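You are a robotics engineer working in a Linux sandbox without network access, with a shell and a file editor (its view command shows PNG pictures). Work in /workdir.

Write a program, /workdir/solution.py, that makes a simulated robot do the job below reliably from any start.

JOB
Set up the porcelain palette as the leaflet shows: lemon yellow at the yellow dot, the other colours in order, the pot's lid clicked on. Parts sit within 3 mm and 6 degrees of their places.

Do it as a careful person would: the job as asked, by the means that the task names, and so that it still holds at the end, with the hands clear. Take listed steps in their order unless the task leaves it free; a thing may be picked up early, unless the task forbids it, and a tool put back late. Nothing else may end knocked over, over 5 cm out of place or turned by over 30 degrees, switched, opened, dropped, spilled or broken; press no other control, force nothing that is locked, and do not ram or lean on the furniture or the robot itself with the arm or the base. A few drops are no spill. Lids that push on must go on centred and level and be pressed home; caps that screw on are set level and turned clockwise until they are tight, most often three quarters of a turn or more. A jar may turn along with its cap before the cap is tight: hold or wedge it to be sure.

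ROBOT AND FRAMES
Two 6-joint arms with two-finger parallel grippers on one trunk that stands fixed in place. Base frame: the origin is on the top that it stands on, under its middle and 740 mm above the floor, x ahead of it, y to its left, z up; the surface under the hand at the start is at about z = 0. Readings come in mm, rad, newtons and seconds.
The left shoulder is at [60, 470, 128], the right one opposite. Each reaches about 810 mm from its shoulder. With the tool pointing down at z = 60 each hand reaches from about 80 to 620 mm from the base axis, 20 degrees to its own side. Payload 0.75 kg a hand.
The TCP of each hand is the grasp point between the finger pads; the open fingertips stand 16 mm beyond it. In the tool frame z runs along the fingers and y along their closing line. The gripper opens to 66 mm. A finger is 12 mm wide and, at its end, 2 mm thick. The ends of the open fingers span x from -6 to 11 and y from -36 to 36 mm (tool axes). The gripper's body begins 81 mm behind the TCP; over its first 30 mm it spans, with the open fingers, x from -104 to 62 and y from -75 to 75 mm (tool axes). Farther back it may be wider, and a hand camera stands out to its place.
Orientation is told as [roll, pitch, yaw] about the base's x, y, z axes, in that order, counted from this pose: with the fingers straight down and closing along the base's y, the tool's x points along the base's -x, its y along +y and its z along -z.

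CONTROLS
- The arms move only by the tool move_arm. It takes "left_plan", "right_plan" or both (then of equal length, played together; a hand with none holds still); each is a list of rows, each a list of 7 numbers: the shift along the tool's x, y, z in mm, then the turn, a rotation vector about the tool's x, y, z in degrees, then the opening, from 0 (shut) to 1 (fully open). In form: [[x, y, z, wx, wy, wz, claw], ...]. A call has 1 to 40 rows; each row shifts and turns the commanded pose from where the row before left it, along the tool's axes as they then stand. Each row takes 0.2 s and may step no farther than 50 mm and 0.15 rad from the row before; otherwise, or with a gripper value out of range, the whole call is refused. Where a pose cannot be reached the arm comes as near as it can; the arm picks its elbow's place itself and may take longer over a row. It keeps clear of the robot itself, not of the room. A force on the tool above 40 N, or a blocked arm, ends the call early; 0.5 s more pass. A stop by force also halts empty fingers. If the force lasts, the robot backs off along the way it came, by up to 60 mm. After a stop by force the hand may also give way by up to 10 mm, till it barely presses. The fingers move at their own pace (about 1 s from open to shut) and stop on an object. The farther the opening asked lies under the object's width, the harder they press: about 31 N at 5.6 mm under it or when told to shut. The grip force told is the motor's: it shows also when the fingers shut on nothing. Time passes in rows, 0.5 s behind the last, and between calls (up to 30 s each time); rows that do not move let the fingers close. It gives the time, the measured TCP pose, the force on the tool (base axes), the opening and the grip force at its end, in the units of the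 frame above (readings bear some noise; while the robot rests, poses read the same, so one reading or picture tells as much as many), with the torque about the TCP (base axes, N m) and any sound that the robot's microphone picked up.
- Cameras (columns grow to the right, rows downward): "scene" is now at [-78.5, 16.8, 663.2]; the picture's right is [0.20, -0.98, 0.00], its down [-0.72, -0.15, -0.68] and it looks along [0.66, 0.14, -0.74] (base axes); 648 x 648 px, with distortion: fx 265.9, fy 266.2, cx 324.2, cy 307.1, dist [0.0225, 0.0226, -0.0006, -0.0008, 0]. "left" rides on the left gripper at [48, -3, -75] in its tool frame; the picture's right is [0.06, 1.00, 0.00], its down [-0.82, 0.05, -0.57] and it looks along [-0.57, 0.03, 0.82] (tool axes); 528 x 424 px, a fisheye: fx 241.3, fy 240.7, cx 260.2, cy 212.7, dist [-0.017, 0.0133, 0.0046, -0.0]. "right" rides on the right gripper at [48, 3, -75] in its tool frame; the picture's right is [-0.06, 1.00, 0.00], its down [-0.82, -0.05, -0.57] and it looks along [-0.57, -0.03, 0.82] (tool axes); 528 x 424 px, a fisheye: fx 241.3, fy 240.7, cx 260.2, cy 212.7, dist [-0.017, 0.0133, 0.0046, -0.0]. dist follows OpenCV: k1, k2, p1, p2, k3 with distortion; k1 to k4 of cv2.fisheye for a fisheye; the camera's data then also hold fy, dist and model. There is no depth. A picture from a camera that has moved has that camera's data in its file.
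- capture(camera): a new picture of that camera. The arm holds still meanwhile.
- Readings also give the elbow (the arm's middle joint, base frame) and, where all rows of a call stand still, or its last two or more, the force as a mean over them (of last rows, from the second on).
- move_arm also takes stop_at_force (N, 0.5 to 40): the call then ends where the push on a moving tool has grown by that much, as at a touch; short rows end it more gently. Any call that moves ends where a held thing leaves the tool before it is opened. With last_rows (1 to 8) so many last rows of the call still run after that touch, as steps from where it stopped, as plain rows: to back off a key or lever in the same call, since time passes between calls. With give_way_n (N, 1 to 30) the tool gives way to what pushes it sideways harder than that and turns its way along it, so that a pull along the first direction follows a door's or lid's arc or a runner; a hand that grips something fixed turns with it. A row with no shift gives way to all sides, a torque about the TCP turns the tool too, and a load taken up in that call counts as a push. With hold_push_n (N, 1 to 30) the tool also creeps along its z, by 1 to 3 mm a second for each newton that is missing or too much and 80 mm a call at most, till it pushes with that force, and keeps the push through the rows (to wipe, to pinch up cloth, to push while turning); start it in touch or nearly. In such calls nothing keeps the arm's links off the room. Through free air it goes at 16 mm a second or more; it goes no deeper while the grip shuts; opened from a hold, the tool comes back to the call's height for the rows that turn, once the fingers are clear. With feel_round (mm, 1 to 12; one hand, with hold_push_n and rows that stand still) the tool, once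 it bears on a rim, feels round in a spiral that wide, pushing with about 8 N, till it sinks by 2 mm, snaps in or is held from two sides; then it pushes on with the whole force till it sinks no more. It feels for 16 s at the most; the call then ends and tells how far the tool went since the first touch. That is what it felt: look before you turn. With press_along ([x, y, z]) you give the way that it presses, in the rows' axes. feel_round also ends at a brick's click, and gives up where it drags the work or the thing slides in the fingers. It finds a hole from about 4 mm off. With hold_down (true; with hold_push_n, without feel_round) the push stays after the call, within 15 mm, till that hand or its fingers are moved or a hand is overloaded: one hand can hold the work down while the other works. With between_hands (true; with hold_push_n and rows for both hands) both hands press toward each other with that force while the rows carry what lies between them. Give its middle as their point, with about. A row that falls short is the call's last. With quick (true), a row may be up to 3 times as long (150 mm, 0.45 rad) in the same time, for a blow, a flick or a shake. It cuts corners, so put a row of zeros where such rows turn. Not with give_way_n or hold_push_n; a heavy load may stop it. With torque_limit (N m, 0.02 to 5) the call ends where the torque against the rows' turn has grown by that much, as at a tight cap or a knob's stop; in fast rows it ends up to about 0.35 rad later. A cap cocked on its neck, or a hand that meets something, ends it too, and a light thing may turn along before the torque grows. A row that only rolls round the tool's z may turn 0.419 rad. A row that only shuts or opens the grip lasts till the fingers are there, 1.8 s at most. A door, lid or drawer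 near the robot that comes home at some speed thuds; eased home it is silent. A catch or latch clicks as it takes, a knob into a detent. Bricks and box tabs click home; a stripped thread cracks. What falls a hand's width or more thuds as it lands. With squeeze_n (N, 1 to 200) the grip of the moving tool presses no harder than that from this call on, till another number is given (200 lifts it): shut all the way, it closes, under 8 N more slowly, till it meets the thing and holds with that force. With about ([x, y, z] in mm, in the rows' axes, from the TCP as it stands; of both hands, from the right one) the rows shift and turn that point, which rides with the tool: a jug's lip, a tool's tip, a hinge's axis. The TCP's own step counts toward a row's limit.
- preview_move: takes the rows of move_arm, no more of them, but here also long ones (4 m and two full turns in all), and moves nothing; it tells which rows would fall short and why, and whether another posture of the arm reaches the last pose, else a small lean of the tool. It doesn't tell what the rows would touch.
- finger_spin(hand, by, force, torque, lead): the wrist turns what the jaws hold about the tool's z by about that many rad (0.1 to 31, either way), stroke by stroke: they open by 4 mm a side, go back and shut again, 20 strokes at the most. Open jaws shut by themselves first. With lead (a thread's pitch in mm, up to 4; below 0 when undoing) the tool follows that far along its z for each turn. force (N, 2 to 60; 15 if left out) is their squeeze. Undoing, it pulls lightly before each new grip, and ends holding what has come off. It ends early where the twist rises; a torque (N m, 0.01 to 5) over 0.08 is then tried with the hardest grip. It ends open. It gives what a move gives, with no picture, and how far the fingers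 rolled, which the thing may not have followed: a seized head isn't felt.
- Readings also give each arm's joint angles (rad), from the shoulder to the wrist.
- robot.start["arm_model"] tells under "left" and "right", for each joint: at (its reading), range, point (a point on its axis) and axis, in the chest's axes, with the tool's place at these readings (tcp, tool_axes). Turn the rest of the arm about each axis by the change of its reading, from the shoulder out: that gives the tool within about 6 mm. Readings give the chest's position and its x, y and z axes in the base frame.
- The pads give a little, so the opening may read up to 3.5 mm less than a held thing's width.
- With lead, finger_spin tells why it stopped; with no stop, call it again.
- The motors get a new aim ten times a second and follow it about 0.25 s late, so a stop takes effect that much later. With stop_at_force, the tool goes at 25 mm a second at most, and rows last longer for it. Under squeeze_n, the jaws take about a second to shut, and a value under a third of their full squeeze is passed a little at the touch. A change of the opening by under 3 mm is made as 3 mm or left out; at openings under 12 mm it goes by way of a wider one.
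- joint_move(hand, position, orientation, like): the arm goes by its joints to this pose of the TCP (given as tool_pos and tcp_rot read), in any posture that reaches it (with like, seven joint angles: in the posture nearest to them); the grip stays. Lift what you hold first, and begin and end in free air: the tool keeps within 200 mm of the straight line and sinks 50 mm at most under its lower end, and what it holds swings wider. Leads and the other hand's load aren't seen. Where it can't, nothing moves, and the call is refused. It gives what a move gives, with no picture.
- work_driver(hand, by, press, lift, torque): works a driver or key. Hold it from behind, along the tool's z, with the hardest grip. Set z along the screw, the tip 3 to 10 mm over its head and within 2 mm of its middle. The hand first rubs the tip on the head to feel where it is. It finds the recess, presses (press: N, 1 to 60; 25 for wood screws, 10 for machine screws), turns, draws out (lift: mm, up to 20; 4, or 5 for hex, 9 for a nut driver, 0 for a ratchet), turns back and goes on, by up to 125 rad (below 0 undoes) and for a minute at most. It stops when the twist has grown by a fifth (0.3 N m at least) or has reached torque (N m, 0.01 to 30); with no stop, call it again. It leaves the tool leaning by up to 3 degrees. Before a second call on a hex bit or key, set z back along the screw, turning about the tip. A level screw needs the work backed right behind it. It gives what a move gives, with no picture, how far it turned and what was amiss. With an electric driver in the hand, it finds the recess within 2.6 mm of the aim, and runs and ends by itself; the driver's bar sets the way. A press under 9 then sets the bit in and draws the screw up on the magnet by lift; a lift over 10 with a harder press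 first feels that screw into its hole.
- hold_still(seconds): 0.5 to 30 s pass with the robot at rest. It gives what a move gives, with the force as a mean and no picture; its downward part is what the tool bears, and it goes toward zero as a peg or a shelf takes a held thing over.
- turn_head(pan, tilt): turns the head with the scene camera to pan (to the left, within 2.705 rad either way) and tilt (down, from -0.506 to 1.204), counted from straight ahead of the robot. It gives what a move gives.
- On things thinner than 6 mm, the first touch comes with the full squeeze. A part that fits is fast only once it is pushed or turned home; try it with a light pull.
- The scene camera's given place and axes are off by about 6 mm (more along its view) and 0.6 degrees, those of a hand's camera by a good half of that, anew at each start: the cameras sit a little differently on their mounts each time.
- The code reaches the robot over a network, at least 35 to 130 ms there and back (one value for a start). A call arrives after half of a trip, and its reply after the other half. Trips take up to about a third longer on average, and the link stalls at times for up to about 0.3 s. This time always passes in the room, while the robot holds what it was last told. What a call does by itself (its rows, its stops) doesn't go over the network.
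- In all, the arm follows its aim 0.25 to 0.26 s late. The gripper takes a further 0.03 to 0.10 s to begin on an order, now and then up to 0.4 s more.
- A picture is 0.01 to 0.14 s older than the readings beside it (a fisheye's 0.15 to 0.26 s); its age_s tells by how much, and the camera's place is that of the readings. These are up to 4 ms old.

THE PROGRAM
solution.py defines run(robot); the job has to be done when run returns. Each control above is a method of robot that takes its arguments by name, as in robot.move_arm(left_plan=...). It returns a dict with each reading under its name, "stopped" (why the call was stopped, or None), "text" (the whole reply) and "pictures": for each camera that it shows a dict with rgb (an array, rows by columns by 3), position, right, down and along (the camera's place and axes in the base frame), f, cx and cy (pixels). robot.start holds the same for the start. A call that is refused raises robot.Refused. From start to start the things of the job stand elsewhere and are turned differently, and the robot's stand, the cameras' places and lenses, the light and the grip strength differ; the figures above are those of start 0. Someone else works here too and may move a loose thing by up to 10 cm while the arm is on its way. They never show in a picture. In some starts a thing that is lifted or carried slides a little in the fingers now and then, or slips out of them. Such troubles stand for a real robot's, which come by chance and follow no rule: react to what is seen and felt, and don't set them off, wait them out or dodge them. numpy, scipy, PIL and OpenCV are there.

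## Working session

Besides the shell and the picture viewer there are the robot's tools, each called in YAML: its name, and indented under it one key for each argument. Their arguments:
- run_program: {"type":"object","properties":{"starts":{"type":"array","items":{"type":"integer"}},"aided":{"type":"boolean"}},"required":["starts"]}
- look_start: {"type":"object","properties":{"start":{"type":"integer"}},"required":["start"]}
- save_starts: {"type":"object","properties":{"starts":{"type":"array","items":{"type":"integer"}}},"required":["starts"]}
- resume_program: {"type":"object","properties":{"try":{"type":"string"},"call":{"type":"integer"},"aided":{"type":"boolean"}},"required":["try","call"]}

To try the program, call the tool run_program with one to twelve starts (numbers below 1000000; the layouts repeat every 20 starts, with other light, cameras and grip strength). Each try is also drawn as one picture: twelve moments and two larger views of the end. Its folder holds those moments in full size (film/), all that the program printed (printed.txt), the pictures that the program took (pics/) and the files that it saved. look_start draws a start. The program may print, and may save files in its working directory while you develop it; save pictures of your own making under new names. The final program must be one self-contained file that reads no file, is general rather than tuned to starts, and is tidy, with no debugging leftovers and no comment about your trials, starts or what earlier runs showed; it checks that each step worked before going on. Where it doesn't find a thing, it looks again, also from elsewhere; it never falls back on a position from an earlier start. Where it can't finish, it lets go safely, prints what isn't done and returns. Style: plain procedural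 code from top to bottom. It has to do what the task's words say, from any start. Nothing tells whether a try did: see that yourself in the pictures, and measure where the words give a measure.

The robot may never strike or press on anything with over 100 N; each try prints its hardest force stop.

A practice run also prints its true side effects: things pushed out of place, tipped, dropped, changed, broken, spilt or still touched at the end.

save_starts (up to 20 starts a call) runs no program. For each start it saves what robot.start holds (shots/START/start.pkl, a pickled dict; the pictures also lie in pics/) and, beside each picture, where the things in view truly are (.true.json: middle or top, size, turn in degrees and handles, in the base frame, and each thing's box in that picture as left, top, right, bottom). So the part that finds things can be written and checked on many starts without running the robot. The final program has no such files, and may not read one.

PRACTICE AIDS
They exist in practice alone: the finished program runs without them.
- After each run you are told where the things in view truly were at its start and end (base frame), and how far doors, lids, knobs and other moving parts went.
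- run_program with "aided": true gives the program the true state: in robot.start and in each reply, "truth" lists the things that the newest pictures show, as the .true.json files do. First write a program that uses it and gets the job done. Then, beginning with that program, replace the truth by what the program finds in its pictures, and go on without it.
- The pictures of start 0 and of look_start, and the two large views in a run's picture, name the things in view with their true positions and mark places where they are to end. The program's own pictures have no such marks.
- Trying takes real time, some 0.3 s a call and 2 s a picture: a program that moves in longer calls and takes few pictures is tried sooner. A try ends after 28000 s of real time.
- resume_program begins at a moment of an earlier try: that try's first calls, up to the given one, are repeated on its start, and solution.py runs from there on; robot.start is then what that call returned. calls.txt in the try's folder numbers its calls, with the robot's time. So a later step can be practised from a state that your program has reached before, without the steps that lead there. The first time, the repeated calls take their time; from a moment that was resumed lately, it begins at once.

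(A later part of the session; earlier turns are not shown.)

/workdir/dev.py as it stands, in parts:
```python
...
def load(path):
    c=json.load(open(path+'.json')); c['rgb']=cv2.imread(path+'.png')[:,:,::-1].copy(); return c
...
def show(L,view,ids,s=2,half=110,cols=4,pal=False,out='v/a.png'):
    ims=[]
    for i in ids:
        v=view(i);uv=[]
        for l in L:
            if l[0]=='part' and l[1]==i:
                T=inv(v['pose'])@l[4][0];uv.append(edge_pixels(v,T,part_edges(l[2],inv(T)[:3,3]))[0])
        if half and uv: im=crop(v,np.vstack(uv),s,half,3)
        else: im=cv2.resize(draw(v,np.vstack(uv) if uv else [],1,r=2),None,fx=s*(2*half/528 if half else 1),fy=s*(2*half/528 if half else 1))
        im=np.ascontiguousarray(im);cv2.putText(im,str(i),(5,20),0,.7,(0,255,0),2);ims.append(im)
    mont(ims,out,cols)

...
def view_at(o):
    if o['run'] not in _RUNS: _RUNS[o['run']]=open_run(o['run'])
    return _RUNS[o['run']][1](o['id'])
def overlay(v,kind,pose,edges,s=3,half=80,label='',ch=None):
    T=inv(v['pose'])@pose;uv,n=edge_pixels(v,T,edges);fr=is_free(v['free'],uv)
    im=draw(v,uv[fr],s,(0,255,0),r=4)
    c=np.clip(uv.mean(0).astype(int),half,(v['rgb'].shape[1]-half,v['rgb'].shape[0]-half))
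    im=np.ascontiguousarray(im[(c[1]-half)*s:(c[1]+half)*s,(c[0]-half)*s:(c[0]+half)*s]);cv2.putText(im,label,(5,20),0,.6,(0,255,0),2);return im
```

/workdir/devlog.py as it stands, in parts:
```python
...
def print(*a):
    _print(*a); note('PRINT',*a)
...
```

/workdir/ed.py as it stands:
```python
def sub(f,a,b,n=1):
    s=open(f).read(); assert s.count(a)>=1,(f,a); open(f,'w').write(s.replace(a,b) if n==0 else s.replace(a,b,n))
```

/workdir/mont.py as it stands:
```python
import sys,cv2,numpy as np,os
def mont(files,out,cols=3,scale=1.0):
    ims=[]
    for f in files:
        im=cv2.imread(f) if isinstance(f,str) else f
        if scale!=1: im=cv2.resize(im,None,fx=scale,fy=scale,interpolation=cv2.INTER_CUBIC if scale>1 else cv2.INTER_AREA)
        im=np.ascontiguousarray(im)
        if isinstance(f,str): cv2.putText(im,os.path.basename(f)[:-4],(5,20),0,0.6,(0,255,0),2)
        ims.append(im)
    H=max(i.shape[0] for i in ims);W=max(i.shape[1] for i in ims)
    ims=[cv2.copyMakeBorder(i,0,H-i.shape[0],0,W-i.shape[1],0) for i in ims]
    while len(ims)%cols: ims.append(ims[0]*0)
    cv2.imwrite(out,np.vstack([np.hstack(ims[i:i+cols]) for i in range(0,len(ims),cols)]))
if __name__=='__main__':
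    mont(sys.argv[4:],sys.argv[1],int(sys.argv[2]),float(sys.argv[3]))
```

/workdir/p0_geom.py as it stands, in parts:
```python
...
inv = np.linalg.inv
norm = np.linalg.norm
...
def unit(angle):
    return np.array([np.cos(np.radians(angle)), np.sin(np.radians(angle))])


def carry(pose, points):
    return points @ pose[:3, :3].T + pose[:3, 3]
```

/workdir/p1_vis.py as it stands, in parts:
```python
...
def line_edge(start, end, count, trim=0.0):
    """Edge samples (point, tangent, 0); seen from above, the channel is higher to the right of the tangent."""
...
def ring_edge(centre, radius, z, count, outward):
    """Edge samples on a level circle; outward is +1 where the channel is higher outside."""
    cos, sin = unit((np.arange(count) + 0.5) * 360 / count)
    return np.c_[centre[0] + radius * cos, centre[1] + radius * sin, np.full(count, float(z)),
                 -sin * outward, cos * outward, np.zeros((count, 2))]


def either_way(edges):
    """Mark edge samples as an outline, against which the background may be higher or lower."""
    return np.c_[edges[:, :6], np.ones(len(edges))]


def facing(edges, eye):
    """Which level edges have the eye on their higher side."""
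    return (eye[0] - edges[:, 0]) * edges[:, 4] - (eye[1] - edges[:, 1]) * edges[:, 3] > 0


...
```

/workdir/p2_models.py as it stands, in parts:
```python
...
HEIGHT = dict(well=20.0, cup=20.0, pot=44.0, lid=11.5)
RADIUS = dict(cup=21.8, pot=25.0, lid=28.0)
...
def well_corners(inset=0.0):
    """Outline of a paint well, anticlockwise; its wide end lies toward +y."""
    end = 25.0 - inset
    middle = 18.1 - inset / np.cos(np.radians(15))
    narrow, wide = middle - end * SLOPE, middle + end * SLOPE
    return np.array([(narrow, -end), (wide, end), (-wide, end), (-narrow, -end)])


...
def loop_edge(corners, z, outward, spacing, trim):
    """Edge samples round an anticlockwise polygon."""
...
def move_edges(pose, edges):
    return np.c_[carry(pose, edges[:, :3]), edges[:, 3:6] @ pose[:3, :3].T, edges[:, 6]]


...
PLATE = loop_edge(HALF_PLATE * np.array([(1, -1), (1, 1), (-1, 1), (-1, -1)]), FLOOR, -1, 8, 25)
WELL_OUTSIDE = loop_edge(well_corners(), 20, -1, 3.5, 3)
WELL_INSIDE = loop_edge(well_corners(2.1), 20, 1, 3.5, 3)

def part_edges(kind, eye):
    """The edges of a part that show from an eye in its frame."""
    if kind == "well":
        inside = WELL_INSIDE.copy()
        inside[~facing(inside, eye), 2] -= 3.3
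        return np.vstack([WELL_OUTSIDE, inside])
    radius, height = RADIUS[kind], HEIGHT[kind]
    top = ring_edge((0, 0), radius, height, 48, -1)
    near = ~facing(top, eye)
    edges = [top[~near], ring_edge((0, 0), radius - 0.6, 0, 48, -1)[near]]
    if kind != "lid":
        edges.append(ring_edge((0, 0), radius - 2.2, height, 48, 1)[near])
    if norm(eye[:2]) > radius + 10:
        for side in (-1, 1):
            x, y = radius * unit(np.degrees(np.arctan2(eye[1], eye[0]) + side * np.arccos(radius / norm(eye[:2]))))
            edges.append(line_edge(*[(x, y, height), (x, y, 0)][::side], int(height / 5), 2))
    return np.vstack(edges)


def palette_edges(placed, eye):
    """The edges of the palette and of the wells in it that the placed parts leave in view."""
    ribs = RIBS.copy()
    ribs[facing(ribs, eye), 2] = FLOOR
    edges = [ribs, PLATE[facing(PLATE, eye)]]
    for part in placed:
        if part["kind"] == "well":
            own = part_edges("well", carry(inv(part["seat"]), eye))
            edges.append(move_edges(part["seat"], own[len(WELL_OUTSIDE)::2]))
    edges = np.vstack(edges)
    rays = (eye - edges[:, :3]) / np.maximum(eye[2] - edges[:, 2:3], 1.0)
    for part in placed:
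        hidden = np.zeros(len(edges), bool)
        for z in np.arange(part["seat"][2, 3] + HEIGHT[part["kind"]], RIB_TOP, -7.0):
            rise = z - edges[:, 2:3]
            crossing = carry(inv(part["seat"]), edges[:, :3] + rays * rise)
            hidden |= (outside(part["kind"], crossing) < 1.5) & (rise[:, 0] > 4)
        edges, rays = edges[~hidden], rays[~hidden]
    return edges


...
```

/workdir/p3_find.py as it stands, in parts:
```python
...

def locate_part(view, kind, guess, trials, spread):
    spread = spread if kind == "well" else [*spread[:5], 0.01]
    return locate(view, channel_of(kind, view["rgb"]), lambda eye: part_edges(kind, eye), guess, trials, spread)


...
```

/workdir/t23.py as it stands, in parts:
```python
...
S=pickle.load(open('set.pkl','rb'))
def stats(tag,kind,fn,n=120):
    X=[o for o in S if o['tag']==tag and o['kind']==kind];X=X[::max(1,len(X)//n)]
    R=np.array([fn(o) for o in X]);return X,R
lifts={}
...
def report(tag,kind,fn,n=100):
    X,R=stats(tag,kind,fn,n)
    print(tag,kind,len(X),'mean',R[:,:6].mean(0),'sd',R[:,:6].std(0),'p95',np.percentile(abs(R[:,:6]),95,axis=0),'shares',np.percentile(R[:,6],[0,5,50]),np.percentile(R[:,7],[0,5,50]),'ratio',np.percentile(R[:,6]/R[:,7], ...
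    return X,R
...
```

```bash
cd /workdir && python - <<'E'
from ed import sub
s=open('p2_models.py').read()
i=s.index('WELL_OUTSIDE ='); j=s.index('def palette_edges')
s=s[:i]+'''WELL_TOP = loop_edge(well_corners(0.2), 20, -1, 3.5, 3)
WELL_FOOT = loop_edge(well_corners(1.05), 2, -1, 3.5, 3)
WELL_INSIDE = loop_edge(well_corners(2.1), 20, 1, 3.5, 3)


def paint_edges(eye):
    """Where a well's paint meets its rim or, on the far side, its wall."""
    edges = WELL_INSIDE.copy()
    edges[~facing(edges, eye), 2] -= 3.3
    return edges


def part_edges(kind, eye, seated):
    """The edges of a part that show from an eye in its frame; a seat hides its foot."""
    if kind == "well":
        top, foot, inner = WELL_TOP, WELL_FOOT, [paint_edges(eye), WELL_TOP[~facing(WELL_TOP, eye)]]
        sides = []
    else:
        radius, height = RADIUS[kind], HEIGHT[kind]
        top, foot = ring_edge((0, 0), radius, height, 48, -1), ring_edge((0, 0), radius - 0.6, 0, 48, -1)
        rim = ring_edge((0, 0), radius - 2.2, height, 48, 1)
        inner = [rim[facing(rim, eye) | (kind == "cup" and FAR_RIM) | (norm(eye[:2]) < radius)] if kind != "lid" else rim[:0]]
        sides = []
        if norm(eye[:2]) > radius + 10:
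            for side in (-1, 1):
                x, y = radius * unit(np.degrees(np.arctan2(eye[1], eye[0]) + side * np.arccos(radius / norm(eye[:2]))))
                sides.append(line_edge(*[(x, y, height), (x, y, 5)][::side], int(height / 5), 2))
    outer = np.vstack([top[facing(top, eye)], foot[~facing(foot, eye) & (kind == "lid" or not seated)], *sides])
    return np.vstack([either_way(outer) if kind in ("well", "cup") else outer, *inner])


FAR_RIM = False


'''+s[j:]
open('p2_models.py','w').write(s)
sub('p2_models.py','''            own = part_edges("well", carry(inv(part["seat"]), eye))
            edges.append(move_edges(part["seat"], own[len(WELL_OUTSIDE)::2]))''','''            edges.append(move_edges(part["seat"], paint_edges(carry(inv(part["seat"]), eye))[::2]))''')
sub('p3_find.py','def locate_part(view, kind, guess, trials, spread):','def locate_part(view, kind, guess, trials, spread, seated=False):')
sub('p3_find.py','part_edges(kind, eye)','part_edges(kind, eye, seated)')
sub('dev.py','part_edges(l[2],inv(T)[:3,3])','part_edges(l[2],inv(T)[:3,3],False)',0)
E
cat > t25.py <<'E'
from t23 import *
import dev
np.set_printoptions(precision=2,linewidth=300)
slid={(o['run'],o['lift']) for o in S if o['tag']=='held' and o['kind']=='well' and norm((inv(view_at(o)['pose']@o['ref'])@o['old'][0])[:3,3])>2.5}
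S[:]=[o for o in S if (o['run'],o.get('lift')) not in slid]
print(len(slid))
report('held','well',held);report('seat','well',seat);report('first','well',free,50)
for far in(False,True):
    dev.FAR_RIM=far;lifts.clear()
    report('held','cup',held);report('seat','cup',seat);report('first','cup',free,50)
for k in('pot','lid'):report('held',k,held);report('seat',k,seat);report('first',k,free,50)
E
python t25.py
```

```text
64Traceback (most recent call last):
  File "/workdir/t25.py", line 7, in <module>
    report('held','well',held);report('seat','well',seat);report('first','well',free,50)
    ~~~~~~^^^^^^^^^^^^^^^^^^^^
  File "/workdir/t23.py", line 28, in report
    print(tag,kind,len(X),'mean',R[:,:6].mean(0),'sd',R[:,:6].std(0),'p95',np.percentile(abs(R[:,:6]),95,axis=0),'shares',np.percentile(R[:,6],[0,5,50]),np.percentile(R[:,7],[0,5,50]),'ratio',np.percentile(R[:,6]/R[:,7],[0,5,50]),flush=True)
                                 ~^^^^^^
IndexError: too many indices for array: array is 1-dimensional, but 2 were indexed
```

```bash
cd /workdir && sed -i "s/inv(view_at(o)\['pose'\]@o\['ref'\])/inv(o['ref'])/" t25.py && python t25.py
```

```text
12
held well 117 mean [ 0.09 -0.03 -0.12 -0.05 -0.07  0.01] sd [0.81 0.38 1.02 0.43 1.38 0.23] p95 [1.84 0.81 2.13 0.77 3.45 0.46] shares [0.17 0.58 0.8 ] [0.59 0.7  0.85] ratio [0.19 0.71 0.98]
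seat well 63 mean [-0.15  0.14  0.2   0.25  0.14 -0.06] sd [0.99 0.51 1.27 0.33 1.03 0.26] p95 [1.99 0.91 2.72 0.83 2.12 0.5 ] shares [0.66 0.71 0.88] [0.77 0.82 0.92] ratio [0.78 0.85 0.99]
first well 98 mean [-0.01  0.31 -0.27 -0.19 -0.18  0.03] sd [2.06 1.27 3.49 0.81 4.16 0.31] p95 [4.53 1.35 5.49 1.69 8.58 0.69] shares [0.51 0.83 0.99] [0.57 0.82 0.95] ratio [0.82 0.9  1.01]
held cup 117 mean [ 0.16 -0.08 -0.21 -0.33 -0.26 -0.  ] sd [0.77 0.4  1.03 0.76 1.83 0.  ] p95 [1.66 0.98 1.94 1.46 4.42 0.  ] shares [0.17 0.22 0.66] [0.48 0.57 0.79] ratio [0.22 0.29 0.86]
seat cup 20 mean [ 0.42 -0.06 -0.83 -0.66 -0.1  -0.  ] sd [1.16 0.9  2.1  1.33 1.   0.  ] p95 [3.05 1.59 3.84 2.99 1.68 0.  ] shares [0.71 0.71 0.85] [0.48 0.59 0.85] ratio [0.82 0.84 1.  ]
first cup 23 mean [-0.    0.02 -0.01  0.06 -0.06 -0.  ] sd [0.14 0.1  0.19 0.27 0.33 0.  ] p95 [0.37 0.16 0.46 0.54 0.69 0.01] shares [0.84 0.89 0.99] [0.82 0.86 0.97] ratio [0.99 1.   1.  ]
held cup 117 mean [-0.02 -0.08  0.68 -0.3  -0.23 -0.  ] sd [0.67 0.46 0.7  0.77 1.94 0.  ] p95 [1.58 0.97 1.84 1.68 4.66 0.  ] shares [0.16 0.22 0.59] [0.41 0.49 0.68] ratio [0.34 0.4  0.82]
seat cup 20 mean [-0.34 -0.16 -0.27 -0.59  0.45 -0.  ] sd [0.45 0.54 0.41 0.67 0.84 0.  ] p95 [1.05 0.99 0.9  1.51 1.83 0.  ] shares [0.72 0.77 0.86] [0.79 0.79 0.87] ratio [0.89 0.94 0.99]
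first cup 23 mean [-0.11 -0.07  0.2  -0.13  0.15  0.  ] sd [0.33 0.14 0.39 0.4  0.72 0.01] p95 [0.87 0.31 0.81 0.92 1.51 0.02] shares [0.84 0.89 0.99] [0.84 0.87 0.97] ratio [0.97 0.97 1.01]
held pot 23 mean [ 0.3  -0.16  0.   -0.08 -0.34 -0.  ] sd [0.88 0.39 0.59 0.46 0.81 0.  ] p95 [2.09 0.55 0.84 0.93 2.08 0.  ] shares [0.45 0.47 0.65] [0.57 0.58 0.69] ratio [0.61 0.79 0.93]
seat pot 5 mean [ 0.88 -0.22 -2.29 -0.49 -0.55 -0.  ] sd [0.12 0.79 0.31 0.3  0.4  0.  ] p95 [1.04 1.4  2.66 0.75 1.07 0.  ] shares [0.62 0.63 0.84] [0.89 0.9  0.92] ratio [0.69 0.71 0.9 ]
first pot 7 mean [ 0.   -0.01 -0.02 -0.01 -0.02  0.  ] sd [0.05 0.04 0.05 0.06 0.05 0.  ] p95 [0.07 0.07 0.09 0.11 0.09 0.  ] shares [0.95 0.96 1.  ] [0.96 0.97 1.  ] ratio [0.99 0.99 1.  ]
held lid 23 mean [ 0.2   0.06 -0.12  0.31 -0.31 -0.  ] sd [0.33 0.37 0.43 0.37 0.76 0.  ] p95 [0.91 0.71 0.73 0.96 2.11 0.  ] shares [0.18 0.26 0.64] [0.57 0.58 0.7 ] ratio [0.3  0.45 0.94]
seat lid 13 mean [ 0.16 -0.31 -1.3   0.06 -0.06 -0.  ] sd [0.19 0.49 0.7  0.53 0.37 0.  ] p95 [0.49 1.13 2.24 1.16 0.6  0.  ] shares [0.71 0.73 0.9 ] [0.74 0.74 0.92] ratio [0.86 0.93 1.  ]
first lid 5 mean [-0.03 -0.01  0.08  0.04 -0.01 -0.  ] sd [0.04 0.03 0.09 0.21 0.16 0.  ] p95 [0.08 0.06 0.2  0.36 0.28 0.  ] shares [0.88 0.9  1.  ] [0.89 0.9  1.  ] ratio [1. 1. 1.]
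```

```bash
cd /workdir && grep -v "^settle" runs/025_start2/notes.txt | grep -B6 -A42 -m1 "SLID" | grep -v "^palette" | cut -c1-130; grep -v "^settle" runs/025_start3/notes.txt | grep -B6 -A20 -m1 "SLID" | grep -v "^palette"| cut -c1-130
```

```text
#view 24 call 105
second [226.1 409.6   4.8] [2.3 1.1] -91.91 82 0.96 30.00
gripped 49.10 30.80
#view 25 call 110
held [-1.1  0.3 -0.8  0.5  0.  -0.1] [20, 64, 64] 0.98 49.10
#view 26 call 112
held [-1.1  0.4 -4.9 -0.5 -0.1  0.2] [8, 52, 58] 0.74 48.90 SLID [-1.1  0.4 -4.9 -0.5 -0.1  0.2]
#view 27 call 114
held [ 0.1 -0.3  0.2 -0.8 -1.1 -0.5] [47, 52, 55] 0.67 48.90
off [ 0.9  0.4 -0.6 -0.  -0.1  0. ]
#view 28 call 117
held [ 0.4 -0.7 -1.3  0.  -1.  -0.1] [56, 60, 60] 0.80 48.90
off [-0.8 -0.1  0.1  0.1  0.2  0.1]
bear 4 0 [-0.5  1.2 -2. ] [-0.87, 0.79, -0.06]
height 2.16
bear 7 0.00 [-0.7 -0.5  0. ] [1.03, -0.8, 5.18]
height 0.66
bear 7 0.00 [-0.1  0.   0.6] [-0.01, 0.13, 5.15]
height 0.56
#view 29 call 121
held [ 0.4 -0.6 -1.6  0.6  0.  -0. ] [45, 59, 62] 0.64 48.90
seated? [-1.1  1.3  0.7 -0.2  0.1  0.1]
#view 30 call 125
RESULT orange [-0.8  0.6 -0.4 -0.1  0.1 -0. ] 73 0.86
===== scarlet
#view 31 call 129
survey [357.7  -9.1] -2.47 (np.float32(0.86989176), 854, 0.9573991031390134, array([ 0.4, -0.1, -0.1, -0.1], dtype=float32)) 15 15
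plan right 4.31 False [0. 0. 0.]
#view 32 call 133
found 6.41 {'lamp black': 0.95, 'scarlet': 0.88, 'lid': 0.74, 'cup 4': 0.92}
first [ 330.9 -410.6    5.7] [ 2.6 -3.1 -0.7] [-0.5  1.1] 87.15 85 1.00
plan right 3.31 False [0. 0. 0.]
#view 33 call 138
second [ 330.4 -409.6    5.5] [0.7 2. ] 87.60 81 0.95 30.00
gripped 49.10 30.40
#view 34 call 142
held [ 0.6 -0.1 -0.4  0.1 -0.2  0.4] [41, 58, 59] 0.88 49.10
plan left 1.31 True [ -15.7   -0.  -179.3]
#view 35 call 158
found 6.62 {'scarlet': 0.83}
first [147.   10.1   3.3] [-2.4  1.  -3.4] [1.9 0.2] 89.48 79 0.93
plan left 0.36 True [ -15.7   -0.  -179.3]
#view 36 call 162
second [149.7  10.    4. ] [ 2.7 -0.4] 89.70 78 0.92 30.00
#view 98 call 452
second [155.7   9.3   3.2] [-0.5 -1.8] -0.51 70 0.82 30.00
gripped 49.20 32.80
#view 99 call 458
held [ 0.3 -0.3  0.5 -0.2  0.3 -0.1] [48, 39, 40] 0.63 49.20
#view 100 call 460
held [-0.3 -1.1 -0.8  2.   0.1 -0.8] [17, 23, 41] 0.60 48.90 SLID [-1.8 -1.1 -2.1 -0.4  7.6  1.2]
#view 101 call 462
held [ 0.1  0.  -0.   0.3  0.  -0.4] [36, 37, 44] 0.53 48.90
off [ 0.  -1.4 -0.1 -0.   0.   0.2]
#view 102 call 465
held [ 0.4 -0.2  0.3 -0.5 -0.2  0.1] [47, 49, 50] 0.69 48.90
off [ 0.1 -0.7 -0.4  0.1 -0.1 -0.1]
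bear 4 0 [-1.2  0.3 -0.4] [2.16, 4.8, 2.42]
height 3.84
bear 4 1.50 [-0.9  0.5  0.5] [1.13, 2.65, 2.4]
height 3.34
bear 4 2.50 [-1.6 -0.2  0.7] [-4.95, -7.99, -1.75]
height 3.04
bear 7 0.00 [-0.1  0.1  1.4] [-6.87, -11.35, -0.22]
height 2.94
#view 103 call 470
held [ 0.4 -0.2  0.6 -0.   0.4 -0.2] [44, 51, 63] 0.65 48.90
```

```bash
cd /workdir && grep -v "^settle" runs/025_start3/notes.txt | grep -A50 "#view 103 " | grep -v "^palette"| cut -c1-130 | head -34; grep -B1 SLID runs/025_start2/notes.txt | grep view | tr '\n' ' '; python - <<'E'
from dev import *
S=pickle.load(open('set.pkl','rb'))
ims=[]
for r,ids in(('025_start3',(98,99,100,103)),('025_start2',(25,26,28,29))):
    for i in ids:
        o=[o for o in S if o['run']==r and o['id']==i][0];v=view_at(o)
        ims.append(overlay(v,'well',o['ref'],part_edges('well',carry(inv(o['ref']),v['pose'][:3,3]),False),3,85,f'{r} {i}'))
mont(ims,'v/a.png',4)
E
```

```text
#view 103 call 470
held [ 0.4 -0.2  0.6 -0.   0.4 -0.2] [44, 51, 63] 0.65 48.90
seated? [ 0.9 -1.1  3.2 -0.1  0.3  0.6]
#view 104 call 476
held [ 0.2 -0.2  1.3  0.7  1.4 -0.3] [39, 45, 64] 0.57 48.90
off [ 1.2 -1.3 -4.5 -0.1 -0.2  0.3]
#view 105 call 481
held [ 0.4 -0.2  0.8  0.2  0.7 -0.3] [37, 47, 54] 0.54 48.90
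off [ 0.3  1.5  0.7  0.2 -0.1  0. ]
#view 106 call 486
held [ 0.4 -0.2  1.   0.   1.1 -0.4] [38, 45, 57] 0.56 48.90
off [ 1.  -0.4  1.2 -0.2 -0.2 -0.1]
bear 4 0 [-2.   0.1 -0.9] [-9.77, -15.32, -0.92]
height 3.26
bear 4 1.50 [-1.1  0.6  0.7] [-5.89, -9.07, 2.31]
height 2.96
bear 7 0.00 [-0.3  0.   1.3] [6.71, 11.69, 10.95]
height 2.76
#view 107 call 490
held [ 0.5 -0.4  1.3 -0.1  1.2 -0.2] [29, 53, 63] 0.94 48.90 SLID [ 2.1  0.6 -0.8  1.4 -4.1 -1.6]
seated? [ 2.5 -0.7  1.9  1.3 -3.8 -1.5]
#view 108 call 494
RESULT sap green [ 2.3 -0.7  1.8  1.1 -3.5 -1.3] 76 0.89
===== burnt sienna
#view 109 call 498
survey [333.2  78.7] 4.65 (np.float32(0.84114707), 728, 0.9134253450439147, array([0.6, 0.1, 0.1, 0.1], dtype=float32)) 9 9 1.27
plan right 1.37 True [ 0. 10.  0.]
#view 110 call 502
found 7.29 {'burnt sienna': 0.95, 'lamp black': 0.69}
first [ 239.8 -218.6    5.4] [-0.   0.1 -1.9] [ 0.6 -1. ] 84.29 85 1.00
plan right 0.37 True [ 0. 10.  0.]
#view 111 call 507
second [ 239.5 -220.     5. ] [0.8 0.5] 84.42 72 0.85 30.00
gripped 49.20 33.20
#view 26 call 112 #view 48 call 203 #view 51 call 216 #view 55 call 237 #view 58 call 249 #view 114 call 510 #view 170 call 729 #view 183 call 780 #view 223 call 931 
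```

View /workdir/v/a.png

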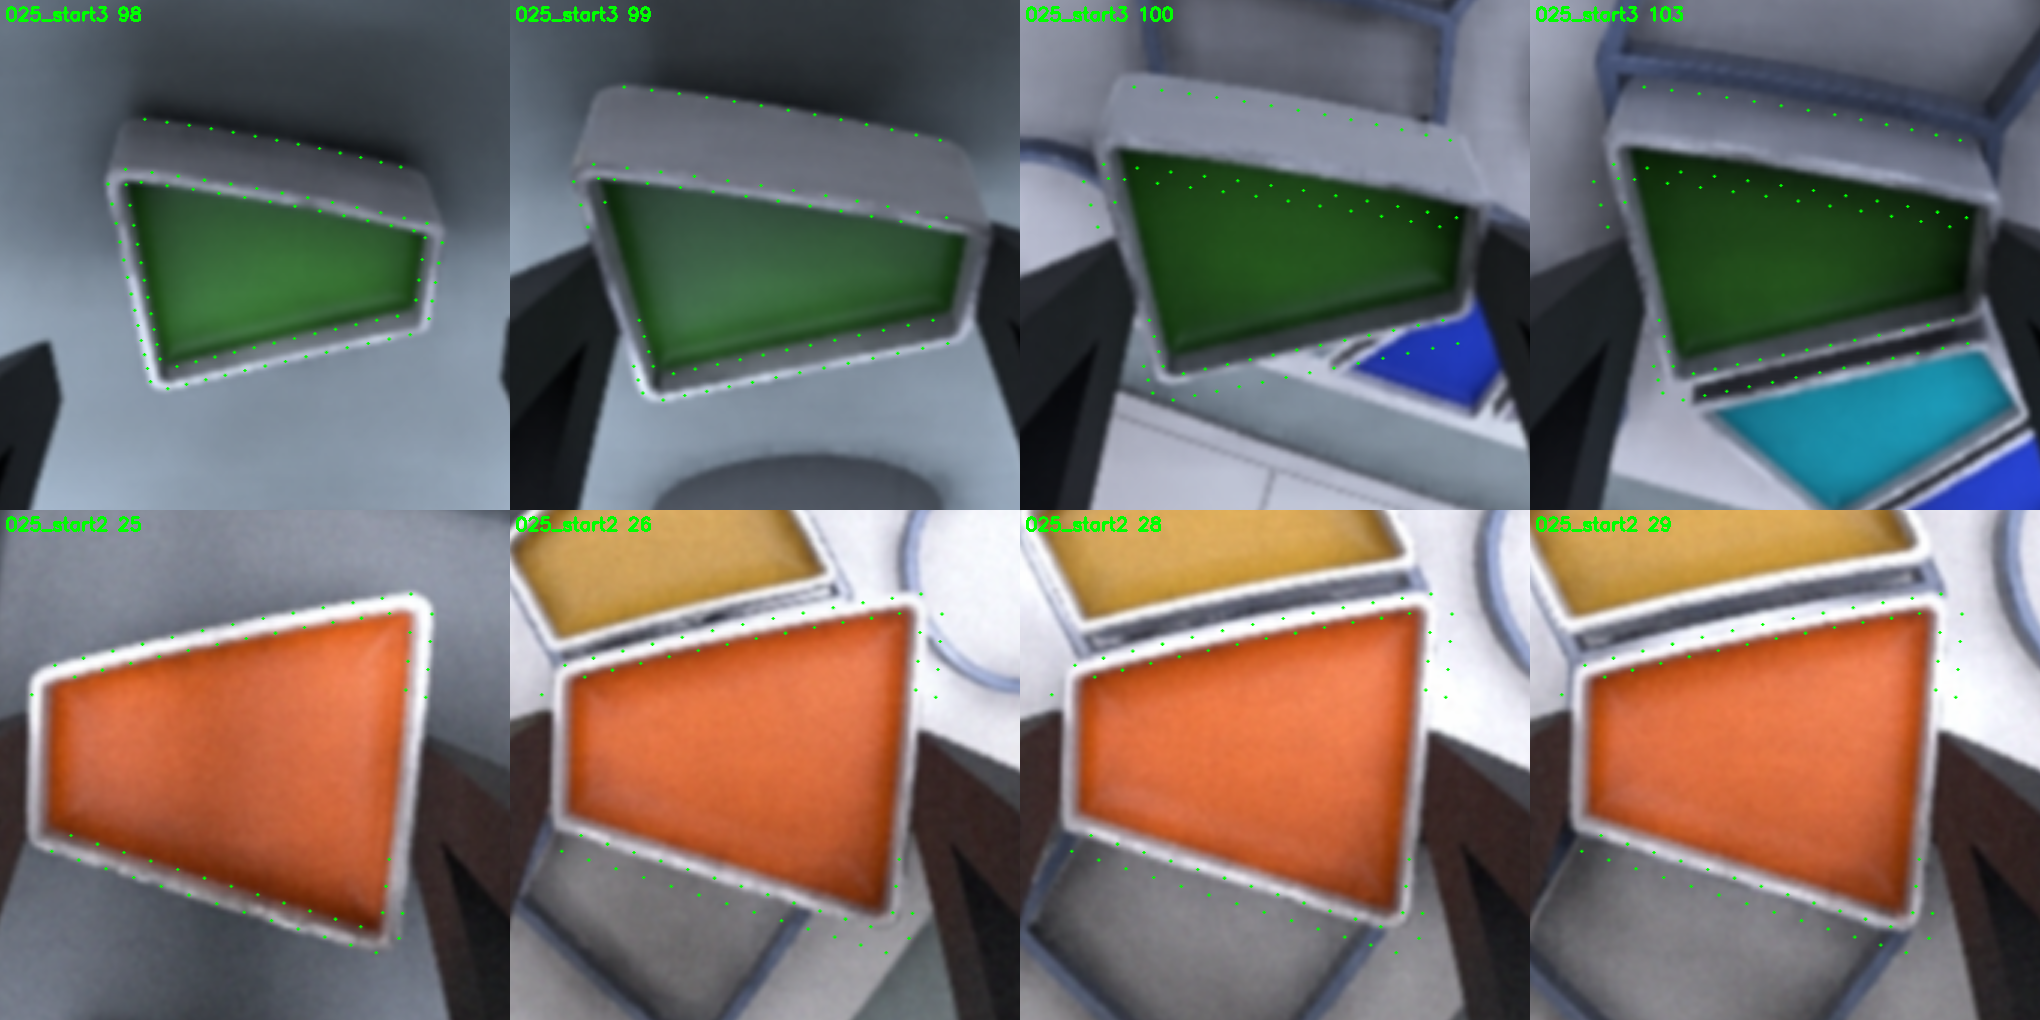

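```bash
cd /workdir && cat > t26.py <<'E'
from t23 import *
import dev,t23,itertools,functools
np.set_printoptions(precision=2,linewidth=300)
def wid(o): return view_at(o)['width']
slid={(o['run'],o['lift']) for o in S if o['tag']=='held' and o['kind']=='well' and norm((inv(o['ref'])@o['old'][0])[:3,3])>2.5}
S[:]=[o for o in S if (o['run'],o.get('lift')) not in slid and (o['run'],o['id'])!=('025_start3',108)]
CH=dict(lin=lambda r:r.min(-1),log=lambda r:90*np.log(r.min(-1)+12),white=lambda r:50*np.log(r.min(-1)+12)+90*(r.min(-1)+6)/(r.max(-1)+6))
def setup(ch,outer,rim,near,foot):
    dev.channel_of=lambda kind,rgb:CH[ch](rgb)
    def pe(kind,eye,seated):
        f=lambda m,e:[e] if m=='r' else [either_way(e)] if m=='e' else []
        return np.vstack([paint_edges(eye)]+f(outer,WELL_TOP[facing(WELL_TOP,eye)])+f(rim,WELL_INSIDE[~facing(WELL_INSIDE,eye)])+f(near,WELL_TOP[~facing(WELL_TOP,eye)])+f(foot if not seated else '-',WELL_FOOT[~facing(WELL_FOOT,eye)]))
    dev.part_edges=pe;lifts.clear()
def brief(tag,fn,n):
    X,R=stats(tag,'well',fn,n);e=np.c_[R[:,0],R[:,2],R[:,4]]
    return f"{tag} rms {np.sqrt((e**2).mean(0))} max {abs(e).max(0)} sh {np.percentile(R[:,7],[0,50])} ra {np.percentile(R[:,6]/R[:,7],[0,5])}"
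for c in sys.argv[1:]:
    c=c.split(',');setup(c[0],*c[1]);print(c,brief('held',held,55),brief('seat',seat,63),brief('first',free,30),sep='\n   ',flush=True)
E
(python t26.py lin,r-r- lin,e-r- lin,err- lin,rrr- log,r-r- log,e-r- log,err- > o1.txt &  python t26.py white,r-r- white,e-r- white,err- white,er-- white,erre white,e--e white,errr > o2.txt; wait); cat o1.txt o2.txt
```

```text
['lin', 'r-r-']
   held rms [0.28 0.46 0.3 ] max [1.07 1.2  0.93] sh [0.46 0.77] ra [0.14 0.87]
   seat rms [1.07 1.26 1.14] max [3.14 6.21 3.8 ] sh [0.57 0.9 ] ra [0.8 0.9]
   first rms [0.2  1.   0.43] max [0.62 4.06 1.21] sh [0.55 0.99] ra [0.89 0.98]
['lin', 'e-r-']
   held rms [0.23 0.69 0.42] max [1.33 2.28 1.33] sh [0.53 0.81] ra [0.13 0.75]
   seat rms [1.01 1.29 1.05] max [2.34 3.33 2.46] sh [0.77 0.91] ra [0.78 0.85]
   first rms [0.94 2.61 1.37] max [ 3.46 11.55  5.11] sh [0.54 0.99] ra [0.93 0.94]
['lin', 'err-']
   held rms [0.32 0.52 0.55] max [1.41 2.69 1.43] sh [0.49 0.75] ra [0.19 0.7 ]
   seat rms [0.76 0.4  0.87] max [1.8  1.15 2.32] sh [0.64 0.85] ra [0.89 0.91]
   first rms [1.01 2.58 0.98] max [ 4.72 13.25  3.9 ] sh [0.56 0.91] ra [0.86 0.89]
['lin', 'rrr-']
   held rms [0.36 0.43 0.56] max [1.07 1.09 1.67] sh [0.43 0.7 ] ra [0.17 0.78]
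   seat rms [0.76 0.47 0.84] max [1.78 1.3  2.  ] sh [0.59 0.84] ra [0.9  0.93]
   first rms [0.24 0.22 0.65] max [0.66 0.37 1.29] sh [0.45 0.91] ra [0.87 0.97]
['log', 'r-r-']
   held rms [0.25 0.56 0.43] max [0.77 1.85 1.87] sh [0.52 0.74] ra [0.02 0.84]
   seat rms [0.47 0.84 0.83] max [1.13 2.39 2.09] sh [0.64 0.96] ra [0.75 0.83]
   first rms [0.54 0.67 0.94] max [2.55 1.89 2.18] sh [0.51 1.  ] ra [0.86 0.94]
['log', 'e-r-']
   held rms [0.28 0.79 0.51] max [1.29 2.58 1.38] sh [0.54 0.79] ra [0.04 0.75]
   seat rms [0.61 1.   0.93] max [2.09 3.46 2.33] sh [0.81 0.96] ra [0.74 0.82]
   first rms [1.3  2.31 1.02] max [6.17 8.81 2.94] sh [0.51 1.  ] ra [0.9  0.94]
['log', 'err-']
   held rms [0.44 1.43 0.73] max [1.36 3.53 1.75] sh [0.46 0.69] ra [0.05 0.64]
   seat rms [0.76 1.27 0.86] max [3.48 6.33 2.09] sh [0.65 0.83] ra [0.78 0.85]
   first rms [1.18 3.28 1.54] max [ 4.51 14.95  4.51] sh [0.55 0.88] ra [0.93 0.98]
['white', 'r-r-']
   held rms [0.21 0.5  0.4 ] max [0.79 1.57 1.71] sh [0.5  0.73] ra [0.04 0.82]
   seat rms [0.5  0.67 0.87] max [1.18 1.36 2.2 ] sh [0.66 0.95] ra [0.8  0.85]
   first rms [0.76 2.14 0.91] max [3.19 8.45 2.09] sh [0.47 1.  ] ra [0.86 0.93]
['white', 'e-r-']
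   held rms [0.26 0.6  0.46] max [1.2  2.25 1.26] sh [0.55 0.79] ra [0.06 0.73]
   seat rms [0.51 0.74 0.9 ] max [1.19 1.51 2.27] sh [0.78 0.95] ra [0.72 0.85]
   first rms [1.07 3.69 1.11] max [ 3.88 14.68  3.04] sh [0.49 1.  ] ra [0.9  0.93]
['white', 'err-']
   held rms [0.35 1.42 0.79] max [1.18 3.73 2.33] sh [0.42 0.67] ra [0.05 0.72]
   seat rms [0.54 1.14 0.97] max [1.31 2.76 2.75] sh [0.59 0.8 ] ra [0.82 0.87]
   first rms [0.98 2.73 1.68] max [ 3.33 11.18  4.57] sh [0.42 0.89] ra [0.98 1.  ]
['white', 'er--']
   held rms [0.35 1.49 0.72] max [1.15 3.95 2.04] sh [0.46 0.68] ra [0.1  0.71]
   seat rms [0.57 1.22 1.15] max [1.37 3.68 2.75] sh [0.55 0.78] ra [0.86 0.91]
   first rms [2.18 4.88 2.34] max [ 6.4  11.46  6.46] sh [0.47 0.84] ra [0.89 1.  ]
['white', 'erre']
   held rms [0.51 1.56 1.09] max [2.37 3.63 4.64] sh [0.48 0.68] ra [0.28 0.78]
   seat rms [0.54 1.14 0.97] max [1.31 2.76 2.75] sh [0.59 0.8 ] ra [0.82 0.87]
   first rms [2.06 4.16 3.31] max [5.37 8.34 9.18] sh [0.41 0.85] ra [0.89 0.98]
['white', 'e--e']
   held rms [0.45 0.69 0.99] max [2.12 2.18 3.73] sh [0.69 0.86] ra [0.31 0.71]
   seat rms [0.5  0.81 1.26] max [1.1  1.61 2.59] sh [0.74 0.97] ra [0.68 0.87]
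   first rms [2.33 6.67 3.56] max [ 5.1  19.    8.12] sh [0.51 0.89] ra [0.81 0.92]
['white', 'errr']
   held rms [0.52 1.54 1.19] max [2.4  3.62 4.66] sh [0.48 0.68] ra [0.28 0.78]
   seat rms [0.54 1.14 0.97] max [1.31 2.76 2.75] sh [0.59 0.8 ] ra [0.82 0.87]
   first rms [2.22 3.78 2.96] max [7.88 9.22 8.49] sh [0.5  0.86] ra [0.96 0.98]
```

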